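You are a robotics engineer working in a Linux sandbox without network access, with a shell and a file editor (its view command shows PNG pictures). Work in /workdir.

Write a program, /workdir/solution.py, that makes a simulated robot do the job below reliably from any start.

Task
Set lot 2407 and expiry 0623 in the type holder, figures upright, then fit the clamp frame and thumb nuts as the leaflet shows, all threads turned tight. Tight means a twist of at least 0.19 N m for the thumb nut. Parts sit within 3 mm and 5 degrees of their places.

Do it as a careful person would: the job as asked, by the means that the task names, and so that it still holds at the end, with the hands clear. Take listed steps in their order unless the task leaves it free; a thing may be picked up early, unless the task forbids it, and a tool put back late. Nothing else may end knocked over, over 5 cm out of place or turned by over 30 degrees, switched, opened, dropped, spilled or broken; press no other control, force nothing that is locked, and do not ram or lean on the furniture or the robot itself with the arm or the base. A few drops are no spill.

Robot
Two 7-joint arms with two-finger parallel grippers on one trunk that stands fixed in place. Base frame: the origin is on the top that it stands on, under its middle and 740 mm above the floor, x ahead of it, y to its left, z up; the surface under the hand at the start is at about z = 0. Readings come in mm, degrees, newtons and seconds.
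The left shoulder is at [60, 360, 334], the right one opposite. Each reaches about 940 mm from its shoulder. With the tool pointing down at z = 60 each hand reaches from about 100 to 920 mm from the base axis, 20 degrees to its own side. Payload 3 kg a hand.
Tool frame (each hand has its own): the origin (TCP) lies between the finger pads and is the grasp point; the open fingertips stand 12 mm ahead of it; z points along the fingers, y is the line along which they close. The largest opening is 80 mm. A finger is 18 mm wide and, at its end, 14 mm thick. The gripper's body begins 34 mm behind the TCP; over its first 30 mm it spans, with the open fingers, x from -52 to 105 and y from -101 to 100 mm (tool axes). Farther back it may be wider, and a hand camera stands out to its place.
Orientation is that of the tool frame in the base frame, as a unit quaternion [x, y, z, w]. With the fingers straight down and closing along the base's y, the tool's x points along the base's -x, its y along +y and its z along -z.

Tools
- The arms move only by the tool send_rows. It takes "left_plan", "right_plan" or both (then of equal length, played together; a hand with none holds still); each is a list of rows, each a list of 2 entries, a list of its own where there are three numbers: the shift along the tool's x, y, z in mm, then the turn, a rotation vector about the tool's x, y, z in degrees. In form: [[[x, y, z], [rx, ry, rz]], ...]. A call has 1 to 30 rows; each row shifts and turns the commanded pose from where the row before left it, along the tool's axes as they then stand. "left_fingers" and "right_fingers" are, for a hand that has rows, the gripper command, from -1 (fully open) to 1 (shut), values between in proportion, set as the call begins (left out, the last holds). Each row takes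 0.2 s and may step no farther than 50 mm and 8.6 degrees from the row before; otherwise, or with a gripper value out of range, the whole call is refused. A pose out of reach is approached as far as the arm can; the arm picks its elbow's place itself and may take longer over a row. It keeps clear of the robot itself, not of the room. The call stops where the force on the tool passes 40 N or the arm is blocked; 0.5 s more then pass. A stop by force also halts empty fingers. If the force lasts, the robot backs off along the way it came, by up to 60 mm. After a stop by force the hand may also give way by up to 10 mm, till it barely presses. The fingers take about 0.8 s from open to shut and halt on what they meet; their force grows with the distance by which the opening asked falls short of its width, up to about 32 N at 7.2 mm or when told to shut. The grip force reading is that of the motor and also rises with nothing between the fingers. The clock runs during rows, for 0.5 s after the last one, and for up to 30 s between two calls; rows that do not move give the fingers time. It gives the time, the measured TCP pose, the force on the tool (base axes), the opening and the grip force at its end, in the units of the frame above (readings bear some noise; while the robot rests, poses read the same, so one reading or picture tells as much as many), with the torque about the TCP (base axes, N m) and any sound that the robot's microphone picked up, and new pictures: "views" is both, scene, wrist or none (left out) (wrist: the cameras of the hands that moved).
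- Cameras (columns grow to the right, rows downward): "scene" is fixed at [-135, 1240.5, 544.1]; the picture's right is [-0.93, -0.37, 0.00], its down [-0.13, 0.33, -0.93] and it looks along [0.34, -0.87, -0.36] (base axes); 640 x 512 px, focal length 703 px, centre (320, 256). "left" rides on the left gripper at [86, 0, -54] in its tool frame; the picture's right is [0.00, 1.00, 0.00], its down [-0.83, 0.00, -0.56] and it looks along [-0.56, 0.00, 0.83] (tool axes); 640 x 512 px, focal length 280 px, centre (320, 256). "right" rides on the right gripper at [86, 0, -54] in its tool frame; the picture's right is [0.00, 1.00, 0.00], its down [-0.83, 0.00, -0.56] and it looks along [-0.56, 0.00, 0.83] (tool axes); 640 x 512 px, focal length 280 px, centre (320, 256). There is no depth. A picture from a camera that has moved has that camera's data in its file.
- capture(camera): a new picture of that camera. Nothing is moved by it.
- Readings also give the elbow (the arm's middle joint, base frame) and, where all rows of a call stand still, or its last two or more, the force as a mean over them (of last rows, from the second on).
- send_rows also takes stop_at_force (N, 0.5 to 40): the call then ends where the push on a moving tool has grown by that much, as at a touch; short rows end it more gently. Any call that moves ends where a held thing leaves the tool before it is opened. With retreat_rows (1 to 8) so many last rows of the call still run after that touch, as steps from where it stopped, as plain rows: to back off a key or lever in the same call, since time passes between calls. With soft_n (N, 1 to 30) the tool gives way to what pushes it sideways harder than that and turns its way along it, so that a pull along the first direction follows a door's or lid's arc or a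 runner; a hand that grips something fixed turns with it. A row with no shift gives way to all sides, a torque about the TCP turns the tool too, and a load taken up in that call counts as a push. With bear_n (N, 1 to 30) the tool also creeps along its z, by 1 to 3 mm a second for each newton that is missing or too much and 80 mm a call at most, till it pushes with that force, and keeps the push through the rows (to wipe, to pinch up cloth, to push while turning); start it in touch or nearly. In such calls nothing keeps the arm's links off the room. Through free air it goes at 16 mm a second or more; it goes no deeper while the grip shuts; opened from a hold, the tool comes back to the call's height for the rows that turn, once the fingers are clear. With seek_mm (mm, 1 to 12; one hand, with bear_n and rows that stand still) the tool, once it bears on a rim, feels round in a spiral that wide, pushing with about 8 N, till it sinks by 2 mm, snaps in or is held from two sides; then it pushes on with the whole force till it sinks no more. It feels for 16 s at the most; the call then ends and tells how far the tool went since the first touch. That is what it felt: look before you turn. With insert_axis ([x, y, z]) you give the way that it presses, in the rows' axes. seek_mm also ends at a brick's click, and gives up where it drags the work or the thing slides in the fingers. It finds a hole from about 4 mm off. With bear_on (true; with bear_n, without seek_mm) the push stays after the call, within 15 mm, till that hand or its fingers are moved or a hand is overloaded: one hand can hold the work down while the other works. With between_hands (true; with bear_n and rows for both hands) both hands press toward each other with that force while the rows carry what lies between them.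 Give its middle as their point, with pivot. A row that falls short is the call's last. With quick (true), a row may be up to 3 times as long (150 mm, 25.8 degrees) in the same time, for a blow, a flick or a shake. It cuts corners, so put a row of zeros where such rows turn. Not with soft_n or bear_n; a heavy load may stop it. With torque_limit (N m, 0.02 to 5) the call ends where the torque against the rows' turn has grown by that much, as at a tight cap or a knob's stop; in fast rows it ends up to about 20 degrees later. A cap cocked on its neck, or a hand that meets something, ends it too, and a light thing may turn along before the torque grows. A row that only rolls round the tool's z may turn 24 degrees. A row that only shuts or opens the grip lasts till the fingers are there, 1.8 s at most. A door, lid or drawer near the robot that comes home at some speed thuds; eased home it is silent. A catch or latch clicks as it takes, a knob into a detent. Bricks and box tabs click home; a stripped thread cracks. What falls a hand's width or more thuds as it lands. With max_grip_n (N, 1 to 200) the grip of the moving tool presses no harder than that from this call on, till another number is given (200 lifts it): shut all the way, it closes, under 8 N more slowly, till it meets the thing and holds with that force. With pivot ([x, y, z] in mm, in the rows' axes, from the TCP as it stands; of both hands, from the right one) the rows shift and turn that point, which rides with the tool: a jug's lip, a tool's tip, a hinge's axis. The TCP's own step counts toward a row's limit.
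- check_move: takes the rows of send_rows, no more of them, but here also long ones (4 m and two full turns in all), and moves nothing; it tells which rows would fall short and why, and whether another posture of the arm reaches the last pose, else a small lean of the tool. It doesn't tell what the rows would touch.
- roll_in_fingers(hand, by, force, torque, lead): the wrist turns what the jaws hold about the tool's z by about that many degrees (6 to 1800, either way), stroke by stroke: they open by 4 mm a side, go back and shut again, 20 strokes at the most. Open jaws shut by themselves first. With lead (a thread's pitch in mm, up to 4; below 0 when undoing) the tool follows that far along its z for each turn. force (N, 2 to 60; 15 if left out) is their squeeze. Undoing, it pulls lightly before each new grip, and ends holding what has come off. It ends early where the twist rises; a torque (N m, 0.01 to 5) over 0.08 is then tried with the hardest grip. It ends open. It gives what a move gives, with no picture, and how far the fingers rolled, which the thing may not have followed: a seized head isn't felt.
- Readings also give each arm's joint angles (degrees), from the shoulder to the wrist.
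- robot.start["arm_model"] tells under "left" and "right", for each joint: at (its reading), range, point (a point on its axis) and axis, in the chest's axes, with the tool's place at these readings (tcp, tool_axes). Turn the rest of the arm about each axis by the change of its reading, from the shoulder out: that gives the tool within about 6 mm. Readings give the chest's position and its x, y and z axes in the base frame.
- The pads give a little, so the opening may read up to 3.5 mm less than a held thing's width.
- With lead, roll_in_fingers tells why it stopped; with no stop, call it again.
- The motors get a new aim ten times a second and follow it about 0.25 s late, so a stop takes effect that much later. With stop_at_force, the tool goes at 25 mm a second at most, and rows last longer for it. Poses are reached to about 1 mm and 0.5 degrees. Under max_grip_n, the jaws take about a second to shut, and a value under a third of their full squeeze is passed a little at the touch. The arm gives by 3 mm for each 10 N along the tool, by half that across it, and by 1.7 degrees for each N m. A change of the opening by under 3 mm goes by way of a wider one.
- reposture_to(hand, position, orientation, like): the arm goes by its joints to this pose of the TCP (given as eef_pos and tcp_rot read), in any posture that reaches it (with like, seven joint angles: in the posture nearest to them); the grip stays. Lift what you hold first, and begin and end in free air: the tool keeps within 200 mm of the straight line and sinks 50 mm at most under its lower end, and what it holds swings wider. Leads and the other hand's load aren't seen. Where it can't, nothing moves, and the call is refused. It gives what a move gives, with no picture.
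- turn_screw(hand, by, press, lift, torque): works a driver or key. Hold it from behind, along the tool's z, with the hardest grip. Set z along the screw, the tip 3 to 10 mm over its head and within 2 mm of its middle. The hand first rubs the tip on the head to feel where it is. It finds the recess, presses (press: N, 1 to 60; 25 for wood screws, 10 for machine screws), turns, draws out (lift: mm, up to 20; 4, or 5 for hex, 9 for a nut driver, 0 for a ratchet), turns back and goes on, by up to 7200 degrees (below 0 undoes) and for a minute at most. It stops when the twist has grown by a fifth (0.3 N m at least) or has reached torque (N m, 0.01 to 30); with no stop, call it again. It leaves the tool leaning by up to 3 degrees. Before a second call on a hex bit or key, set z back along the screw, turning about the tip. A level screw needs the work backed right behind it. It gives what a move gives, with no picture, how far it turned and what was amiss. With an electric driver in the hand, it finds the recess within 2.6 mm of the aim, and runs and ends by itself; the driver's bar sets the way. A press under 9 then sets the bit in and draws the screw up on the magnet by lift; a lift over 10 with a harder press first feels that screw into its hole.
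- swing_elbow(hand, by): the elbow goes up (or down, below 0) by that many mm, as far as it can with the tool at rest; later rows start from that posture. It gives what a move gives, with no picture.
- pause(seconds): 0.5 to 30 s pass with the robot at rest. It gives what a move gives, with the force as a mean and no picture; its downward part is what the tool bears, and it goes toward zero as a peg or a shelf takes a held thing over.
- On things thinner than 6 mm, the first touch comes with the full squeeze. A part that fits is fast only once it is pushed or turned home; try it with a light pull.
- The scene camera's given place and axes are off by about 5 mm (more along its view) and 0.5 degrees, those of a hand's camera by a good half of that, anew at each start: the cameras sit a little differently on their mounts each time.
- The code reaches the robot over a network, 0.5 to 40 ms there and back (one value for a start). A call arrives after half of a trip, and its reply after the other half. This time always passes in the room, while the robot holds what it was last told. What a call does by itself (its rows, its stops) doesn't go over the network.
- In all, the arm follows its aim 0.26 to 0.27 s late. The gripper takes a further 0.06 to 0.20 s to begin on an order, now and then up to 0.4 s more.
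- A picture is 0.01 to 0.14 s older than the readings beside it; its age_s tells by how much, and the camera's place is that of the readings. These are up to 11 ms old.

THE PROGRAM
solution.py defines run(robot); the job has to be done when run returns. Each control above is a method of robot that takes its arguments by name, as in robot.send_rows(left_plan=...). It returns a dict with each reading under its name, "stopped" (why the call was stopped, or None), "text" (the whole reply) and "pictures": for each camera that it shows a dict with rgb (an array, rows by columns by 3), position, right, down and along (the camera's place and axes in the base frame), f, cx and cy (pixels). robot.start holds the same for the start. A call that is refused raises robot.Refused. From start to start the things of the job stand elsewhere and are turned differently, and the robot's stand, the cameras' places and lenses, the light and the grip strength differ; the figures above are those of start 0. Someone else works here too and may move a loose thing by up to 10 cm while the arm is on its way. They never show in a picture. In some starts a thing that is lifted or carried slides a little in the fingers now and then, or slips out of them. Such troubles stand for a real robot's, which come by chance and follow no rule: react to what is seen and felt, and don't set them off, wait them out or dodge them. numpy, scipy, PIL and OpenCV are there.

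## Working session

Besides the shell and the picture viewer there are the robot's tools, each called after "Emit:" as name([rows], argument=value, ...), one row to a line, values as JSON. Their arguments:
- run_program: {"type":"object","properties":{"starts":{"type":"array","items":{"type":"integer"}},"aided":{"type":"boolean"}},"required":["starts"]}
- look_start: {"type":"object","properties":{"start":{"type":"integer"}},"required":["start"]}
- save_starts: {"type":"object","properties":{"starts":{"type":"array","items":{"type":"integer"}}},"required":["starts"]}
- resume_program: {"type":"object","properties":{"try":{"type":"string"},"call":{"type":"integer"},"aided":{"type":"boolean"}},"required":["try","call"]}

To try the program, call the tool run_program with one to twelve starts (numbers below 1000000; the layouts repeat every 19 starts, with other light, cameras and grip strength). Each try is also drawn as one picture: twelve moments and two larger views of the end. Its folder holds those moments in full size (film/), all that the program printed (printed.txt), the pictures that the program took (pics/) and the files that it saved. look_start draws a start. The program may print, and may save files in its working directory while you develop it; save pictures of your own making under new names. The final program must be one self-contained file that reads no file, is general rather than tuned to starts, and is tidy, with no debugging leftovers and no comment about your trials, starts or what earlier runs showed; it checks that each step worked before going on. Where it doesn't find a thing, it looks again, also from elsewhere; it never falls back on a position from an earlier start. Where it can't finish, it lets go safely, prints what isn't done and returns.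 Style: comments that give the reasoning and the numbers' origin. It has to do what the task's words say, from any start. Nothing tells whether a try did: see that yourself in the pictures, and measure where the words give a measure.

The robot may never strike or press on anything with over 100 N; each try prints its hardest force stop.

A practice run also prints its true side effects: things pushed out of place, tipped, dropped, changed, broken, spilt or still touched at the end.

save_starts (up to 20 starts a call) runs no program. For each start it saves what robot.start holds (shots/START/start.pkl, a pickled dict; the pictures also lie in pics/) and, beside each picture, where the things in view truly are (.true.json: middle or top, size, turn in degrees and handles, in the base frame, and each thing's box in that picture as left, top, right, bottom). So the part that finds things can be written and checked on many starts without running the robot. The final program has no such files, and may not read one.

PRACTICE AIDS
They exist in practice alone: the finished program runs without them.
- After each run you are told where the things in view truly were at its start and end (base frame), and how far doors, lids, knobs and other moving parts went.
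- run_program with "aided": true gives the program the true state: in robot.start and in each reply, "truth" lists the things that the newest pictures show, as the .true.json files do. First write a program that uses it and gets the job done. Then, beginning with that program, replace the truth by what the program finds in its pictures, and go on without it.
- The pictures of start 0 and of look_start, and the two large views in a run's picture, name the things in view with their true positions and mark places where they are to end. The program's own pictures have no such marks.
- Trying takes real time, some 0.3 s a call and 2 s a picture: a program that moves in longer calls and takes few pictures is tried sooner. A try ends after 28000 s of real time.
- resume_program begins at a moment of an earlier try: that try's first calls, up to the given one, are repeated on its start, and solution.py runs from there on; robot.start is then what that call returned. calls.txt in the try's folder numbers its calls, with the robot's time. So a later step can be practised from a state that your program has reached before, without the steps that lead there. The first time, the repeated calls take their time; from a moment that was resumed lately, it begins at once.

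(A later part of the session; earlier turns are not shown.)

```bash
cd /workdir && cat src/35_parts.py src/40_finding.py
```

```text
# ---------------------------------------------------------------------------
# The things of the job, each in its own frame. Sizes are measured on calibrated pictures.
# ---------------------------------------------------------------------------

# Holder: origin on the table under the middle of its block, x the way that upright figures
# point, LOT at +y. The labelled base plate reaches out towards the reader.
PLATE_TOP, POCKET_FLOOR, BLOCK_TOP, STUD_TOP = 8.0, 20.0, 32.0, 48.0
BLOCK_HALF, POCKET_HALF = vec(18, 133), vec(11.45, 7.45)
POCKETS_Y = vec(72.5, 53.5, 34.5, 15.5, -15.5, -34.5, -53.5, -72.5)  # in reading order
STUDS_Y = vec(118, -118)

# Type: origin under the middle of its foot, with the axes that the holder has once it is set.
# From below: the foot's chamfer, the foot, the head. The black figure stands 2 mm proud of that.
TYPE = Boxes.spanning((-10.3, 10.3, -6.3, 6.3, 0, 1.8), (-10.9, 10.9, -6.9, 6.9, 1.8, 12), (-7.9, 7.9, -6.9, 6.9, 12, 26))
TYPE_FACE = Boxes.spanning((-7.9, 7.9, -6.9, 6.9, 25.9, 28))
TYPE_MIDDLE, FIGURE_Z = vec(0, 0, 13), 27.3

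# Thumb nut: origin under its collar. The knurl is 26 mm across, with a flat top of 24 mm.
NUT = Boxes.spanning((-7, 7, -7, 7, 0, 7), (-12, 12, -12, 12, 7, 18))
NUT_OUTLINE = np.concatenate([r * rot(2, range(0, 360, 15))[:, 0] + z * Z for r, z in ((7, 0), (13, 7), (13, 18))])
NUT_HEIGHT, NUT_MIDDLE = 18.0, vec(0, 0, 12)
PITCH = 1.0  # M6

# Clamp frame: origin under its middle. Two rails and three bars leave a window for each group of heads.
FRAME_THICKNESS = 8.0
FRAME = Boxes.spanning(*((x0, x1, y0, y1, 0, FRAME_THICKNESS) for x0, x1, y0, y1 in (
    (-17.9, -8.9, -132.9, 132.9), (8.9, 17.9, -132.9, 132.9),
    (-8.9, 8.9, -132.9, -80.6), (-8.9, 8.9, -7.4, 7.4), (-8.9, 8.9, 80.6, 132.9))))

SHAPES = {'type': TYPE, 'nut': NUT, 'frame': FRAME}
MIDDLES = {'type': TYPE_MIDDLE, 'nut': NUT_MIDDLE, 'frame': vec(0, 0, FRAME_THICKNESS / 2)}

HOLDER = Boxes.spanning((-46, 31, -151, 151, 0, PLATE_TOP), (-18, 18, -133, 133, 0, BLOCK_TOP),
                        *((-3, 3, y - 3, y + 3, 0, STUD_TOP) for y in STUDS_Y),
                        *((x - 6, x + 6, y - 6, y + 6, 0, 12) for x in (-36, 22) for y in (-142, 142)))  # screws
FULL_HOLDER = Boxes.spanning((-18, 18, -133, 133, 0, 40), (-8, 8, -80, 80, 0, 48), *((-13, 13, y - 13, y + 13, 0, 58) for y in STUDS_Y))
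BOARD = Boxes.spanning((-49, 49, -99, 99, 0, 13))
BOARD_SOCKETS = list(product((-25, 25), range(-80, 81, 32)))
FRAME_REST = Boxes.spanning((-28, 28, -70, 70, 0, 5), (-28, 28, -70, -57, 0, 14), (-28, 28, 57, 70, 0, 14))
# The leaflet's origin is the middle of its lower edge; it is 420 by 297 mm and leans back by 27 degrees.
LEAFLET = Boxes.spanning((-2, 150, -213, 213, -70, 300)).at(Pose((0, 0, 0), rot(1, 27)))
# An arm's foot is round at the front (four boxes make an octagon) and wider behind.
ARM_BASES = Boxes.join([Boxes.spanning((-74, 74, -31, 31, 0, 45)).at(flat_pose(60, y, 0, yaw))
                        for y in (-360, 360) for yaw in (0, 45, 90, 135)]
                       + [Boxes.spanning((-100, 77, y - 98, y + 98, 0, 45)) for y in (-360, 360)])
# Heights at which a part can rest: table, plate or board socket, board, frame rest, pocket, block.
LEVELS = vec(0, PLATE_TOP, 13, 14, POCKET_FLOOR, BLOCK_TOP)


# ---------------------------------------------------------------------------
# Finding the large things: a coarse match of a flat pattern, then a fit of their edges.
# ---------------------------------------------------------------------------

MAP_STEP = 2.0
MAP = np.stack(np.meshgrid(np.arange(-20, 720, MAP_STEP), np.arange(-720, 720, MAP_STEP), indexing='ij'), -1)


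def at_height(xy, z):
    return np.concatenate([xy, np.full(xy.shape[:-1] + (1,), z)], -1)


def level_map(views, layer, z, grid=MAP):
    """The mean of a layer over the views, laid on the level z, and where any of them sees it."""
    total, count = np.zeros((2,) + grid.shape[:2], np.float32)
    for view in views:
        pixels = view.project(at_height(grid, z))
        seen = view.sample('table', pixels) > 0
        total[seen] += view.sample(layer, pixels[seen])
        count += seen
    return total / np.maximum(count, 1), count > 0


def match_pattern(views, layer, z, patches, yaws, contrast):
    """(score, pose) where rectangles (x0, x1, y0, y1, value), painted in order, fit the level z best.

    The score is a normalised correlation that fades where the layer varies less than `contrast`.
    """
    image, seen = level_map(views, layer, z)
    seen = seen.astype(np.float32)
    reach = np.abs(np.array(patches)[:, :4]).reshape(-1, 2, 2).max((0, 2))
    best = (-1.0, None)
    for yaw in yaws:
        half = np.ceil(abs(rot(2, yaw)[:2, :2]) @ reach / MAP_STEP)
        cells = np.stack(np.meshgrid(*(np.arange(-h, h + 1) for h in half), indexing='ij'), -1)
        x, y = np.moveaxis(MAP_STEP * cells @ rot(2, yaw)[:2, :2], -1, 0)
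        pattern, used = np.zeros((2,) + x.shape, np.float32)
        for x0, x1, y0, y1, value in patches:
            inside = (x >= x0) & (x < x1) & (y >= y0) & (y < y1)
            pattern[inside], used[inside] = value, 1
        pattern = used * (pattern - pattern[used > 0].mean())
        n, a, aa, b, ab = (cv2.filter2D(m, -1, k, borderType=cv2.BORDER_CONSTANT) for m, k in (
            (seen, used), (image, used), (image ** 2, used), (seen, pattern), (image, pattern)))
        n = np.maximum(n, 1)
        spread = np.maximum(aa - a * a / n, 0) + contrast ** 2 * used.sum()
        score = (ab - a * b / n) / np.sqrt(spread * (pattern ** 2).sum())
        if score.max() > best[0]:
            best = (score.max(), flat_pose(*MAP[np.unravel_index(score.argmax(), score.shape)], 0, yaw))
    return best


def rectangle_edges(centre, half, spacing, outward=1):
    """Rows of (point, direction along the edge, direction to its brighter side) round a level rectangle."""
    rows = []
    for (i, j), s in product(((0, 1), (1, 0)), (-1, 1)):
        for t in np.linspace(-1, 1, 1 + int(2 * half[j] / spacing)) * (half[j] - 2.5):
            across, along = np.eye(3)[i], np.eye(3)[j]
            rows.append([centre + s * half[i] * across + t * along, along, s * outward * across])
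    return np.array(rows)


def find_edges(view, layer, pose, edges, reach, least):
    """Looks across each edge, up to `reach` mm, for the steepest rise of a layer.

    Returns the model points for which there is one, its pixel, and the edge's normal in the picture.
    """
    points = pose(edges[:, 0])
    pixels = view.project(points)
    along, across = (view.project(points + 0.1 * edges[:, k] @ pose.R.T) - pixels for k in (1, 2))
    normal = unit(along[:, ::-1] * (-1, 1))
    scale = 10 * (normal * across).sum(1)  # pixels per mm, signed
    normal *= np.sign(scale)[:, None]
    steps = np.linspace(-1, 1, 25) * np.maximum(reach * abs(scale), 2.0)[:, None]
    track = pixels[:, None] + steps[..., None] * normal[:, None]
    rise = view.sample(layer, track + 0.5 * normal[:, None]) - view.sample(layer, track - 0.5 * normal[:, None])
    i, k = np.arange(len(rise)), rise[:, 1:-1].argmax(1) + 1
    before, peak, after = rise[i, k - 1], rise[i, k], rise[i, k + 1]
    offset = steps[i, k] + (steps[:, 1] - steps[:, 0]) * (before - after) / np.minimum(2 * (before + after - 2 * peak), -1e-6)
    good = (peak > least) & (peak >= np.maximum(before, after)) & view.sample('free', track).all(1)
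    return edges[good, 0], (pixels + offset[:, None] * normal)[good], normal[good]


def robust_fit(misses, x, scale, rounds=4):
    """Gauss-Newton on residuals in pixels; those well over `scale` count little.

    The unknowns are in units of their plausible error, and are drawn towards zero accordingly.
    Neighbouring pixels err together, so each counts as if it were off by a whole pixel.
    """
    for _ in range(rounds):
        r = misses(x)
        J = np.stack([(misses(x + step) - r) / 1e-3 for step in 1e-3 * np.eye(len(x))], 1)
        weighted = J.T / (1 + (r / scale) ** 2)
        x = x - np.linalg.solve(weighted @ J + np.eye(len(x)), weighted @ r + x)
    return x


def leeway(shifts, turns, axes=np.eye(3)):
    """How far a pose may plausibly be off, along and about three axes."""
    return block_diag(axes * shifts, axes * turns)


def fit_edges(views, layer, edges, pose, freedom, reaches, least, mount_of=None):
    """Refines a pose, and the camera mount of one hand if asked, on a thing's edges.

    edges(view, pose) gives the edges to look for, freedom the pose's leeway. Returns the pose, the
    mount, and the share of the visible edge points that lie within 0.7 px of where they should.
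    """
    first_mount = views[0].mounts.get(mount_of)

    def unpack(x):
        return pose.nudged(freedom @ x[:6]), first_mount and first_mount.nudged(MOUNT_LEEWAY @ x[6:])

    def misses(x):
        thing, mount = unpack(x)
        return np.concatenate([((view.project(thing(points), mount and view.tool @ mount) - pixels) * normals).sum(1)
                               for view, (points, pixels, normals) in zip(views, found)])

    x = np.zeros(12 if mount_of else 6)
    for reach in reaches:
        thing, mount = unpack(x)
        if mount_of:
            views[0].mounts[mount_of] = mount
        sought = [edges(view, thing) for view in views]
        found = [find_edges(view, layer, thing, rows, reach, least) for view, rows in zip(views, sought)]
        x = robust_fit(misses, x, 0.3 * reach + 0.1)
    thing, mount = unpack(x)
    visible = sum(view.shows(thing(rows[:, 0])).sum() for view, rows in zip(views, sought))
    return thing, mount, (abs(misses(x)) < 0.7).sum() / max(visible, 20)


MOUNT_LEEWAY = leeway(3, 0.4)
POCKET_EDGES = np.concatenate([rectangle_edges(vec(0, y, BLOCK_TOP), POCKET_HALF, 4) for y in POCKETS_Y])
HOLDER_PATTERN = [(-17, 17, -105, 105, 1)] + [(-11, 11, y - 7, y + 7, 0) for y in POCKETS_Y]
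BOARD_PATTERN = [(-56, 56, -106, 106, 0), (-48, 48, -98, 98, 1)] + [
    (x - 12, x + 12, y - 8, y + 8, 0.3) for x, y in BOARD_SOCKETS]
FRAME_PATTERN = [(-30, 30, -145, 145, 0), (-18, 18, -133, 133, 1), (-9, 9, -81, -7, 0), (-9, 9, 7, 81, 0)]
LEAFLET_PATTERN = [(-24, 24, -240, 240, 0), (0, 24, -210, 210, 1)]


def match_holder(view, yaws):
    return match_pattern([view], 'grey', BLOCK_TOP, HOLDER_PATTERN, yaws, 0.05)


def calibrate_camera(views, guess):
    """(holder pose, camera mount, quality) from one hand's views of the pockets.

    A mount can be 8 mm off the data sheet, enough for an edge fit to lock on to the wrong pocket
    wall. So it is first worked out roughly, from how the holder seems to shift between the views.
    """
    hand, mounts = views[0].hand, views[0].mounts
    mounts[hand] = NOMINAL_MOUNT
    slides, seeming = [], []
    for view in views:
        score, pose = match_holder(view, guess.yaw + vec(-2, 0, 2))
        if score > 0.6 and norm(pose.p - guess.p) < 30:
            sight = pose((0, 0, BLOCK_TOP)) - view.camera.p
            slides.append(((np.eye(3) - np.outer(sight / sight[2], Z)) @ view.tool.R)[:2])
            seeming.append(pose.p[:2] - guess.p[:2])
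    if not slides:
        return guess, NOMINAL_MOUNT, 0.0
    x = 8 * robust_fit(lambda x: (np.array(seeming) + 8 * (np.array(slides) @ x[2:] - x[:2])).ravel(), np.zeros(5), 4, 6)
    mounts[hand] = NOMINAL_MOUNT.shifted(x[2:])
    return fit_edges(views, 'grey', lambda view, pose: POCKET_EDGES, guess.shifted((*x[:2], 0)),
                     leeway((5, 5, 0), (0, 0, 3)), (6, 4, 3, 1.5, 1, 1), 0.02, hand)


def circle_edges(centre, radius, count, outward=1):
    a = np.linspace(0, 2 * np.pi, count, endpoint=False)
    radial = np.stack([np.cos(a), np.sin(a), 0 * a], 1)
    return np.stack([centre + radius * radial, np.cross(Z, radial), outward * radial], 1)
```

```bash
cd /workdir && cat src/45_types.py src/48_nuts.py
```

```text
# ---------------------------------------------------------------------------
# Finding types by their brass outline, and reading their figures.
# ---------------------------------------------------------------------------

def resting(shape, R, middle):
    """The pose of a shape that is turned by R and lies on z = 0 with `middle` over the origin."""
    return Pose(vec(*-(R @ middle)[:2], -(shape.corners() @ R[2]).min()), R)


# On its foot, on a wide side, on a narrow side (tipped 12 degrees on to the head's edge), on its head.
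TYPE_RESTS = [resting(TYPE, R, TYPE_MIDDLE) for R in (np.eye(3), rot(0, 90), rot(1, 102), rot(0, 180))]


def outline_edges(shape, solids, alike):
    """For fit_edges: the edges that form a shape's outline, where that can be made out.

    It can't be behind `solids`, nor in line with the things that are coloured `alike`.
    """
    rows = []
    for c, h in zip(shape.c, shape.h):
        for k, a, b in product(range(3), (-1, 1), (-1, 1)):
            offset = np.roll(vec(0, a, b), k) * h
            rows += [(c + offset + t * (h[k] - 1.5) * np.eye(3)[k], np.eye(3)[k])
                     for t in np.linspace(-1, 1, 2 + int(min(h[k], 30)))]
    points, along = np.array(rows).transpose(1, 0, 2)

    def edges(view, pose):
        eye = pose.inverse()(view.camera.p)
        across = unit(np.cross(along, points - eye))
        left, right = (shape.blocks(eye, eye + 3 * (points + s * 0.4 * across - eye)) for s in (1, -1))
        keep = left != right
        keep &= ~solids.blocks(view.camera.p, pose(points + 1.5 * unit(eye - points)))
        keep &= np.isinf(alike.grown(1).depth(view.camera.p, pose(points) - view.camera.p))
        return np.stack([points, along, np.where(left[:, None], across, -across)], 1)[keep]

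    return edges


def paint(view, boxes, corner=(0, 0), size=None):
    """The pixels that boxes cover, in a picture or in a part of it."""
    mask = np.zeros(size or view.rgb.shape[:2], np.uint8)
    corners = boxes.corners().reshape(-1, 8, 3)
    for box in corners[((corners - view.camera.p) @ view.camera.R[:, 2]).min(1) > 10]:
        cv2.fillConvexPoly(mask, cv2.convexHull((16 * (view.project(box) - corner)).astype(np.int32)), 1, shift=4)
    return mask


def search_type(views, seeds, others):
    """Likely poses of a type whose middle is near one of the seeds (one for each height), best first.

    A pose scores for each brass pixel that it covers and loses for each other one. Small shifts only
    slide the outline across a picture, so one correlation tries them all.
    """
    shifts = at_height(np.array(list(product(np.arange(-14, 15, 1.0), repeat=2))), 0)
    origin = seeds[0]
    places = (seeds[:, None] + shifts).reshape(-1, 3)
    crops = []
    for view in views:
        scale = float(view.f / ((origin - view.camera.p) @ view.camera.R[:, 2]))
        slides = view.project(places) - view.project(origin)
        half, slack = int(30 * scale), int(min(abs(slides).max(), 150)) + 2
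        centre = view.project(origin).round()
        brass = view.layer('brass') > 0
        evidence = np.where(brass, 1.0, -1.0) * view.layer('table') * (1 - paint(view, others))
        evidence = np.pad(evidence, 1).astype(np.float32)
        crop = cv2.getRectSubPix(evidence, (2 * (half + slack) + 1,) * 2, tuple(centre + 1))
        crops.append((view, crop / scale, centre - half, 2 * half + 1, np.clip(slides.round().astype(int) + slack, 0, 2 * slack)))
    found = []
    for rest, yaw in product(TYPE_RESTS, range(0, 360, 10)):
        if yaw >= 180 and abs(rest.R[2, 2]) > 0.9:
            continue  # upright, it looks the same from both ends
        pose = flat_pose(0, 0, -rest(TYPE_MIDDLE)[2], yaw) @ rest
        score = 0
        for view, crop, corner, size, slides in crops:
            mask = paint(view, TYPE.at(pose.shifted(origin)), corner, (size, size)).astype(np.float32)
            score = score + cv2.matchTemplate(crop, mask, cv2.TM_CCORR)[slides[:, 1], slides[:, 0]]
        found.append((score.max(), pose.shifted(places[score.argmax()])))
    return [pose for _, pose in sorted(found, key=lambda f: -f[0])]


def overlap(view, pose, solids, others):
    """(brass, all) pixels inside a type's visible outline, and the brass pixels in a 2.5 mm band round it."""
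    shape, eye = TYPE.at(pose), view.camera.p
    pixels = np.argwhere(paint(view, shape.grown(2.5)) & view.layer('free'))[:, ::-1]
    rays, brass = view.rays(pixels), view.sample('brass', pixels) > 0
    depth, usable = shape.depth(eye, rays), np.isinf(others.grown(1).depth(eye, rays))
    inside = usable & (depth < solids.depth(eye, rays))
    # The figure is black, and in the shade the face round it is too dark to show its colour.
    face = TYPE_FACE.at(pose).depth(eye, rays)
    brass |= (face < depth + 0.1) & (view.sample('grey', pixels) < 0.6)
    return (inside & brass).sum(), inside.sum(), (usable & np.isinf(face) & np.isinf(depth) & brass).sum()


def refine_type(views, pose, freedom, solids, others, reaches=(2.5, 1.5, 1)):
    """(quality, pose) after a fit of the outline. A true fit scores 0.8 to 0.95."""
    solids, others = solids.near(pose.p, 90), others.near(pose.p, 150)
    pose, _, on_edges = fit_edges(views, 'yellow', outline_edges(TYPE, solids, others), pose, freedom, reaches, 0.03)
    both, inside, around = np.sum([overlap(view, pose, solids, others) for view in views], 0)
    return 0.8 * both / max(inside + around, 60) + 0.2 * on_edges, pose


def fit_type(views, seeds, solids, others):
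    """(quality, pose) of the type near the seeds, however it lies."""
    fits, tried = [], []
    for guess in search_type(views, seeds, others):
        # Turned half round its own axis, a type has the same outline.
        if any(guess.R[:, 2] @ t.R[:, 2] > 0.9 and abs(guess.R[:, 0] @ t.R[:, 0]) > 0.9 for t in tried):
            continue
        tried.append(guess)
        quality, pose = refine_type(views, guess, leeway((3, 3, 1.5), (0, 0, 8)), solids, others)
        # Upright and upside down can look alike in outline; a legible figure settles it.
        figure, _, likeness, _ = read_figure(views, pose)
        if TYPE.at(pose).corners()[:, 2].min() < -2.5:
            quality -= 0.2  # it would reach into the table
        fits.append((quality + (0.3 * np.clip(likeness - 0.7, -0.2, 0.2) if figure else 0), quality, pose))
        if len(fits) == 6:
            break
    return max(fits, key=lambda fit: fit[0])[1:]


def ellipse(width, height, centre=0.0):
    return [(width * np.sin(a), centre + height * np.cos(a)) for a in np.linspace(0, 2 * np.pi, 17)]


# The figures' centre lines in mm (right, up), traced from the types; strokes are 1.7 mm wide.
STROKES = {
    '0': [ellipse(3.1, 5.5)],
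    '1': [[(-1.8, 3.3), (0.7, 5.5), (0.7, -5.5)]],
    '2': [[(-3, 3.3), (-1.8, 4.9), (0, 5.5), (2, 4.8), (3.1, 2.8), (2.3, 0.8), (-2.9, -5.4), (3.1, -5.4)]],
    '3': [[(-2.8, 4.1), (-1.5, 5.1), (0, 5.4), (1.8, 4.6), (2.5, 2.9), (1.8, 1.1), (0, 0.3), (2, -0.6),
           (3, -2.6), (2.1, -4.6), (0, -5.4), (-2, -4.8), (-3.2, -3.8)]],
    '4': [[(1.7, -5.5), (1.7, 5.5), (-3.4, -2), (3.5, -2)]],
    '5': [[(2.6, 5.4), (-2.1, 5.4), (-2.5, 0.7), (-0.5, 1.4), (1.8, 0.5), (2.9, -1.9), (1.9, -4.4),
           (-0.5, -5.4), (-2.2, -5), (-3.1, -4.1)]],
    '6': [[(1.6, 5.6), (-0.6, 4.3), (-2.4, 1.8), (-3.2, -2)], ellipse(3.1, 3.1, -2.1)],
    '7': [[(-3.2, 5.4), (3.1, 5.4), (-1.2, -5.5)]],
    '8': [ellipse(2.5, 2.5, 3.1), ellipse(3.1, 3.1, -2.3)],
}
HALF_TURN = Pose((0, 0, 0), rot(2, 180))


def read_figure(views, pose):
    """(figure, pose with x towards the figure's top, correlation, lead over the next best reading).

    The face is laid flat at 4 pixels a millimetre and matched with each figure, both ways up.
    """
    face = np.stack(np.meshgrid(np.arange(32, -33, -1), np.arange(26, -27, -1), indexing='ij'), -1) / 4
    points = pose(at_height(face, FIGURE_Z))
    scores, weights = {}, 0.0
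    for view in views:
        sight = view.camera.p - points[32, 26]
        facing_us = unit(sight) @ pose.R[:, 2]
        if facing_us < 0.55 or not view.shows(points).all():
            continue
        image = view.sample('grey', view.project(points))
        pixel = norm(sight) / view.f  # mm
        weight = (facing_us / pixel) ** 2
        weights += weight
        for figure, lines in STROKES.items():
            pattern = np.ones((57, 45), np.float32)
            cv2.polylines(pattern, [np.int32(16 * (np.array(line) * (4, -4) + (22, 28))) for line in lines], False, 0, 7, shift=4)
            pattern = cv2.GaussianBlur(pattern, (0, 0), 4 * pixel)
            for way in (1, -1):
                fit = cv2.matchTemplate(image, pattern[::way, ::way].copy(), cv2.TM_CCOEFF_NORMED).max()
                scores[figure, way] = scores.get((figure, way), 0) + weight * fit
    if not scores:
        return None, pose, 0.0, 0.0
    figure, way = max(scores, key=scores.get)
    rival = max(s for (f, w), s in scores.items() if f != figure or w != way and figure not in '08')
    return figure, pose if way > 0 else pose @ HALF_TURN, scores[figure, way] / weights, (scores[figure, way] - rival) / weights
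# ---------------------------------------------------------------------------
# Finding thumb nuts. They are as grey as the table, so it is done by the direction of edges.
# ---------------------------------------------------------------------------

FINE_MAP = cv2.resize(MAP, None, fx=MAP_STEP, fy=MAP_STEP)


def roundness(field, order, radius):
    """How well a field of directions (complex; doubled angles for order 2) follows circles of a radius."""
    x, y = np.mgrid[-16:17, -16:17]
    weight = np.exp(-(np.hypot(x, y) - radius) ** 2 / 0.8)
    kernel = weight / weight.sum() * np.exp(1j * order * np.arctan2(y, x))
    return sum(cv2.filter2D(part(field).astype(np.float32), -1, part(kernel)) for part in (np.real, np.imag))


def nut_places(views, z=NUT_HEIGHT):
    """(score, place), best first, where the views show a dark hole in an even round face on the level z."""
    total, count = np.zeros((2,) + FINE_MAP.shape[:2], np.float32)
    for view in views:
        grey, seen = level_map([view], 'grey', z, FINE_MAP)
        dx, dy = np.gradient(np.log(grey + 0.1))
        slope = (dx + 1j * dy) * cv2.erode(seen.astype(np.uint8), np.ones((3, 3)))
        strength = abs(slope) / (abs(slope) + 0.01)
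        direction = slope / (abs(slope) + 1e-9)
        hole, rim = roundness(strength * direction, 1, 3.2), roundness(strength * direction ** 2, 2, 12.3)
        busy = roundness(abs(slope) / (abs(slope) + 0.05), 0, 8)
        whole = cv2.erode(seen.astype(np.uint8), np.ones((17, 17)))
        total += whole * (np.sqrt(np.maximum(hole, 0) * np.maximum(rim, 0)) - busy)
        count += whole
    score = total / (count + 0.2)
    peaks = (score > 0.2) & (score == cv2.dilate(score, np.ones((25, 25))))
    return sorted(zip(score[peaks], at_height(FINE_MAP[peaks], z)), key=lambda found: -found[0])


NUT_EDGES = np.concatenate([circle_edges(NUT_HEIGHT * Z, 3.2, 24), circle_edges(NUT_HEIGHT * Z, 12.1, 24, -1)])


def refine_nut(views, pose, freedom, reaches=(2, 1.2, 0.8)):
    """(quality, pose) after a fit of the hole's edge and of those parts of the rim that stand out."""
    pose, _, quality = fit_edges(views, 'grey', lambda view, pose: NUT_EDGES, pose, freedom, reaches, 0.015)
    return quality, pose
```

```bash
cd /workdir && cat src/50_scene.py
```

```text
# ---------------------------------------------------------------------------
# What is where on the table.
# ---------------------------------------------------------------------------

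NOTHING = Boxes.spanning((0, 1, 0, 1, -101, -100))
ON_ITS_LEVEL = leeway((3, 3, 0), (0, 0, 5))  # of a part that may only have slid
UPRIGHT_COSINE = 0.97
GOOD_FIT = {'type': 0.7, 'nut': 0.35, 'frame': 0.35}  # true fits score well above this


class Part:
    def __init__(self, kind, pose, figure=None):
        self.kind, self.pose, self.figure = kind, pose, figure
        self.placed = False  # in the holder, or a spare in its socket
        self.outings = 0  # how often it was moved only to make it easier to get at

    @property
    def middle(self):
        return self.pose(MIDDLES[self.kind])

    @property
    def upright(self):
        return self.pose.R[2, 2] > UPRIGHT_COSINE

    def boxes(self):
        return SHAPES[self.kind].at(self.pose)


def settled(kind, pose):
    """The pose, brought down or up to the level that the part is evidently resting on."""
    drops = LEVELS - SHAPES[kind].at(pose).corners()[:, 2].min()
    drop = drops[abs(drops).argmin()]
    return pose.shifted(drop * Z) if abs(drop) < 2.5 else pose


class Scene:
    def __init__(self):
        # Until they are found, room is left for the wall and the leaflet along the back, and for low things anywhere.
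        self.fixed = {'table': Boxes.spanning((-200, 900, -900, 900, -50, 0)),
                      'wall': Boxes.spanning((660, 800, -900, 900, 0, 900)),
                      'bases': ARM_BASES,
                      'leaflet': Boxes(LEAFLET.c, LEAFLET.R, LEAFLET.h * (1, 3, 1)).at(Pose((425, 0, 0))),
                      'unknown': Boxes.spanning((50, 600, -600, 600, 0, 50))}
        self.holder = self.board = None
        self.parts = []  # those that are not in a hand

    def room(self, without=None):
        return Boxes.join(list(self.fixed.values()) + [p.boxes() for p in self.parts if p is not without])

    def brass(self, without=None):
        return Boxes.join([NOTHING] + [p.boxes() for p in self.parts if p.kind == 'type' and p is not without])

    def solids(self, without=None):
        """What is known to be there, unlike the room that is merely left for the unknown."""
        return Boxes.join([boxes for name, boxes in self.fixed.items() if name not in ('unknown', 'corners')]
                          + [p.boxes() for p in self.parts if p is not without])

    def loose(self, kind=None):
        return [p for p in self.parts if kind in (None, p.kind) and not p.placed]

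    def prepare(self, view):
        """The leaflet pictures the same parts, so it is masked out of every view."""
        view.disregard(Boxes.join([self.fixed['leaflet'], ARM_BASES]))
        return view

    def find_leaflet(self, views):
        score, pose = match_pattern(views, 'warm', 0, LEAFLET_PATTERN, np.arange(-20, 21, 2), 0.01)
        if score > 0.6:
            self.fixed['leaflet'] = LEAFLET.at(pose)
        return score > 0.6

    def find_holder(self, views):
        # View by view: before calibration the views disagree by more than a pocket's wall.
        score, pose = max((match_holder(view, np.arange(-18, 19, 3)) for view in views), key=lambda found: found[0])
        if score > 0.7:
            self.holder = pose
        return score > 0.7

    def furnish(self):
        """The holder is screwed to the table, 455 mm from the wall. Other tools are kept in the far corners."""
        x, y = self.holder.p[:2]
        self.fixed['holder'] = HOLDER.at(self.holder)
        self.fixed['wall'] = Boxes.spanning((x + 455, 900, -900, 900, 0, 900))
        self.fixed['corners'] = Boxes.spanning((x + 310, 900, y + 480, 900, 0, 40), (x + 270, 900, -900, y - 430, 0, 22))

    def is_complete(self):
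        kinds = [part.kind for part in self.loose()]
        return kinds.count('type') >= len(CODE) and kinds.count('nut') >= 2 and 'frame' in kinds

    def find_board(self, views):
        score, pose = match_pattern(views, 'grey', 13, BOARD_PATTERN, np.arange(-20, 21, 2), 0.05)
        if score > 0.5:
            self.board, self.fixed['board'] = pose, BOARD.at(pose)

    def find_frame(self, views):
        for z in (14, 0, BLOCK_TOP):
            score, pose = match_pattern(views, 'blue', z + FRAME_THICKNESS, FRAME_PATTERN, np.arange(-90, 90, 4), 0.05)
            if score < 0.5:
                continue
            _, pose = self.refine('frame', views, pose.shifted(z * Z), ON_ITS_LEVEL, reaches=(6, 4, 2))
            quality, pose = self.refine('frame', views, pose, ON_ITS_LEVEL, reaches=(1,))
            if quality > GOOD_FIT['frame']:
                self.parts.append(Part('frame', pose))
                if z == 14:
                    self.fixed['rest'] = FRAME_REST.at(flat_pose(*pose.p[:2], 0, pose.yaw))
                return

    def refine(self, kind, views, pose, freedom, without=None, reaches=(3, 2, 1, 0.7)):
        """(quality, pose) of a part of this kind that is thought to be at this pose."""
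        solids = self.solids(without).near(pose.p, 200)
        if kind == 'type':
            return refine_type(views, pose, freedom, solids, self.brass(without), reaches)
        if kind == 'nut':
            return refine_nut(views, pose, freedom, reaches)
        pose, _, quality = fit_edges(views, 'blue', outline_edges(FRAME, solids, NOTHING), pose, freedom, reaches, 0.03)
        return quality, pose

    def confirm(self, part, views):
        """Corrects a part's pose from pictures. False if they don't show it there."""
        quality, pose = self.refine(part.kind, views, part.pose, ON_ITS_LEVEL, part)
        log('confirm', part.kind, part.figure, round(quality, 2), pose.p - part.pose.p, round(wrap(pose.yaw - part.pose.yaw), 1))
        if quality > GOOD_FIT[part.kind]:
            part.pose = pose
        return quality > GOOD_FIT[part.kind]

    def sits_at(self, part, goal, views):
        """Whether the pictures show a part down in its place. Sideways it is held there, but it could stand too high."""
        quality, pose = self.refine(part.kind, views, goal, leeway((0.5, 0.5, 4), (1, 1, 0.5)), part)
        rise = (part.boxes().corners() - SHAPES[part.kind].at(pose).corners())[:, 2]
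        log('sits', part.kind, part.figure, round(quality, 2), pose.p - goal.p, rotvec(pose.R @ goal.R.T), abs(rise).max().round(1))
        return quality > GOOD_FIT[part.kind] and abs(rise).max() < 2.5

    def update(self, views):
        """Forgets the loose parts that are plainly gone from their places, and adds what is new."""
        for part in self.loose():
            corners = part.boxes().corners()
            seeing = [view for view in views if view.shows(corners).mean() > 0.7
                      and not self.solids(part).blocks(view.camera.p, part.middle[None])[0]]
            if seeing and not self.confirm(part, seeing):
                self.parts.remove(part)
        if not any(part.kind == 'frame' for part in self.parts):
            self.find_frame(views)
        self.find_types(views)
        for part in self.loose('type'):
            if part.figure is None:
                self.refit(part, views)
        self.find_nuts(views)

    def find_spares(self, views):
        """The types in the board's sockets, where the board hides their feet."""
        for x, y in BOARD_SOCKETS if self.board else ():
            pose = self.board @ Pose((x, y, 8))
            head = pose((0, 0, 22))
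            seeing = [view for view in views if view.shows(head)]
            if seeing and np.mean([view.sample('brass', view.project(head)) for view in seeing]) > 0.7:
                quality, pose = self.refine('type', seeing, pose, ON_ITS_LEVEL)
                if quality > 0.6:
                    self.parts.append(Part('type', pose))
                    self.read(self.parts[-1], seeing)
                    self.parts[-1].placed = self.parts[-1].figure not in set(CODE)

    def find_types(self, views):
        """Adds a type for each patch of brass that no known one accounts for."""
        for view in reversed(views):
            dismissed = np.zeros(view.rgb.shape[:2], bool)
            while True:
                known = cv2.dilate(paint(view, self.brass()), np.ones((7, 7))) > 0
                fresh = (view.layer('brass') * view.layer('table') > 0) & ~known & ~dismissed
                depth = cv2.distanceTransform(fresh.astype(np.uint8), cv2.DIST_L2, 3)
                if depth.max() < 3.5:
                    break
                pixel = vec(*np.unravel_index(depth.argmax(), depth.shape)[::-1])
                if not self.add_type(views, view, pixel, depth.max()):
                    labels = ndimage.label(fresh)[0]
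                    dismissed |= labels == labels[int(pixel[1]), int(pixel[0])]
                rows, columns = np.ogrid[:fresh.shape[0], :fresh.shape[1]]
                dismissed |= np.hypot(columns - pixel[0], rows - pixel[1]) <= depth.max()

    def add_type(self, views, view, pixel, radius):
        seeds = np.array([view.on_level(pixel, z) for z in (13, 7, 10, *range(15, 50, 3))])
        if not 3 < radius * norm(seeds[0] - view.camera.p) / view.f < 22:
            return False
        seeds = seeds[self.solids().distance(seeds).min(1) < 14.5]
        seeing = [v for v in views if v is view or v.shows(seeds[0])]
        quality, pose = fit_type(seeing, seeds, self.solids(), self.brass())
        if quality < 0.7 and len(seeing) > 1:  # it may have been moved between the pictures
            seeing = [view]
            quality, pose = fit_type(seeing, seeds, self.solids(), self.brass())
        if quality < 0.65 or self.brass().distance(pose(TYPE_MIDDLE)).min() < 3:
            return False
        self.parts.append(Part('type', pose))
        self.settle_type(self.parts[-1], pose, seeing)
        return True

    def refit(self, part, views):
        """Fits a type afresh: the brass of a neighbour that was not yet known may have spoilt the first fit."""
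        seeing = [view for view in views if view.shows(part.middle)]
        if seeing:
            quality, pose = fit_type(seeing, part.middle + np.outer((0, -4, 4), Z), self.solids(part), self.brass(part))
            if quality > GOOD_FIT['type']:
                self.settle_type(part, pose, seeing)

    def settle_type(self, part, pose, views):
        part.pose = self.refine('type', views, settled('type', pose), ON_ITS_LEVEL, part, reaches=(1,))[1]
        self.read(part, views)

    @staticmethod
    def read(part, views):
        # True readings correlate by 0.87 or more and lead by 0.1 or more.
        figure, pose, likeness, lead = read_figure(views, part.pose)
        sure = likeness > 0.75 and lead > 0.04
        if sure:
            part.figure, part.pose = figure, pose
        return sure

    def find_nuts(self, views):
        for score, place in nut_places(views):
            if score > 0.3 and self.solids().distance(place - 6 * Z).min() > 5:
                quality, pose = refine_nut(views, Pose(place - NUT_HEIGHT * Z), leeway((2, 2, 0), 0))
                if quality > 0.3:
                    self.parts.append(Part('nut', pose))

    def crowding(self, part, spots):
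        """How hard a part would be to get at in these places: for things round it, or the robot's own body."""
        low = self.room(part).above(1).distance(spots * (1, 1, 0) + 5 * Z).min(1)
        leaflet = self.fixed['leaflet'].distance(spots + 60 * Z).min(1)
        return (np.maximum(65 - low, 0) / 12 + np.maximum(150 - leaflet, 0) / 30
                + np.maximum(spots[:, 0] - 400, 0) / 60 + np.maximum(260 - spots[:, 0], 0) / 60)

    def free_spots(self, part, towards):
        """(extra cost, place) of clear places in the middle of the table, best first: roomy, and on a part's way."""
        spots = np.array(list(product(range(190, 481, 15), range(-420, 421, 15), (0.0,))))
        cost = self.crowding(part, spots) + (norm(spots - part.middle, axis=1) + norm(spots - towards, axis=1)) / 200
        cost[self.room(part).above(1).distance(spots + 5 * Z).min(1) < 32] = np.inf
        cost[self.fixed['leaflet'].distance(spots + 60 * Z).min(1) < 112] = np.inf
        cost[abs(spots[:, 1] - self.holder.p[1]) > 450] = np.inf  # the table ends some 650 mm from the holder
        least, best = cost.min(), []
        while len(best) < 10 and np.isfinite(cost.min()):
            best.append((cost.min() - least, spots[cost.argmin()]))
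            cost[norm(spots - best[-1][1], axis=1) < 50] = np.inf
        return best

    def on_block(self, part):
        x, y, z = self.holder.inverse()(part.middle)
        return abs(x) < BLOCK_HALF[0] + 5 and abs(y) < BLOCK_HALF[1] + 5 and z > POCKET_FLOOR + 5

    def pocket(self, slot):
        return self.holder @ Pose((0, POCKETS_Y[slot], POCKET_FLOOR))

    def nut_seat(self, y):
        return self.holder @ Pose((0, y, BLOCK_TOP + FRAME_THICKNESS))

    def nut_on(self, y):
        return next((part for part in self.parts if part.kind == 'nut' and part.placed
                     and norm(part.pose.p - self.nut_seat(y).p) < 10), None)
```

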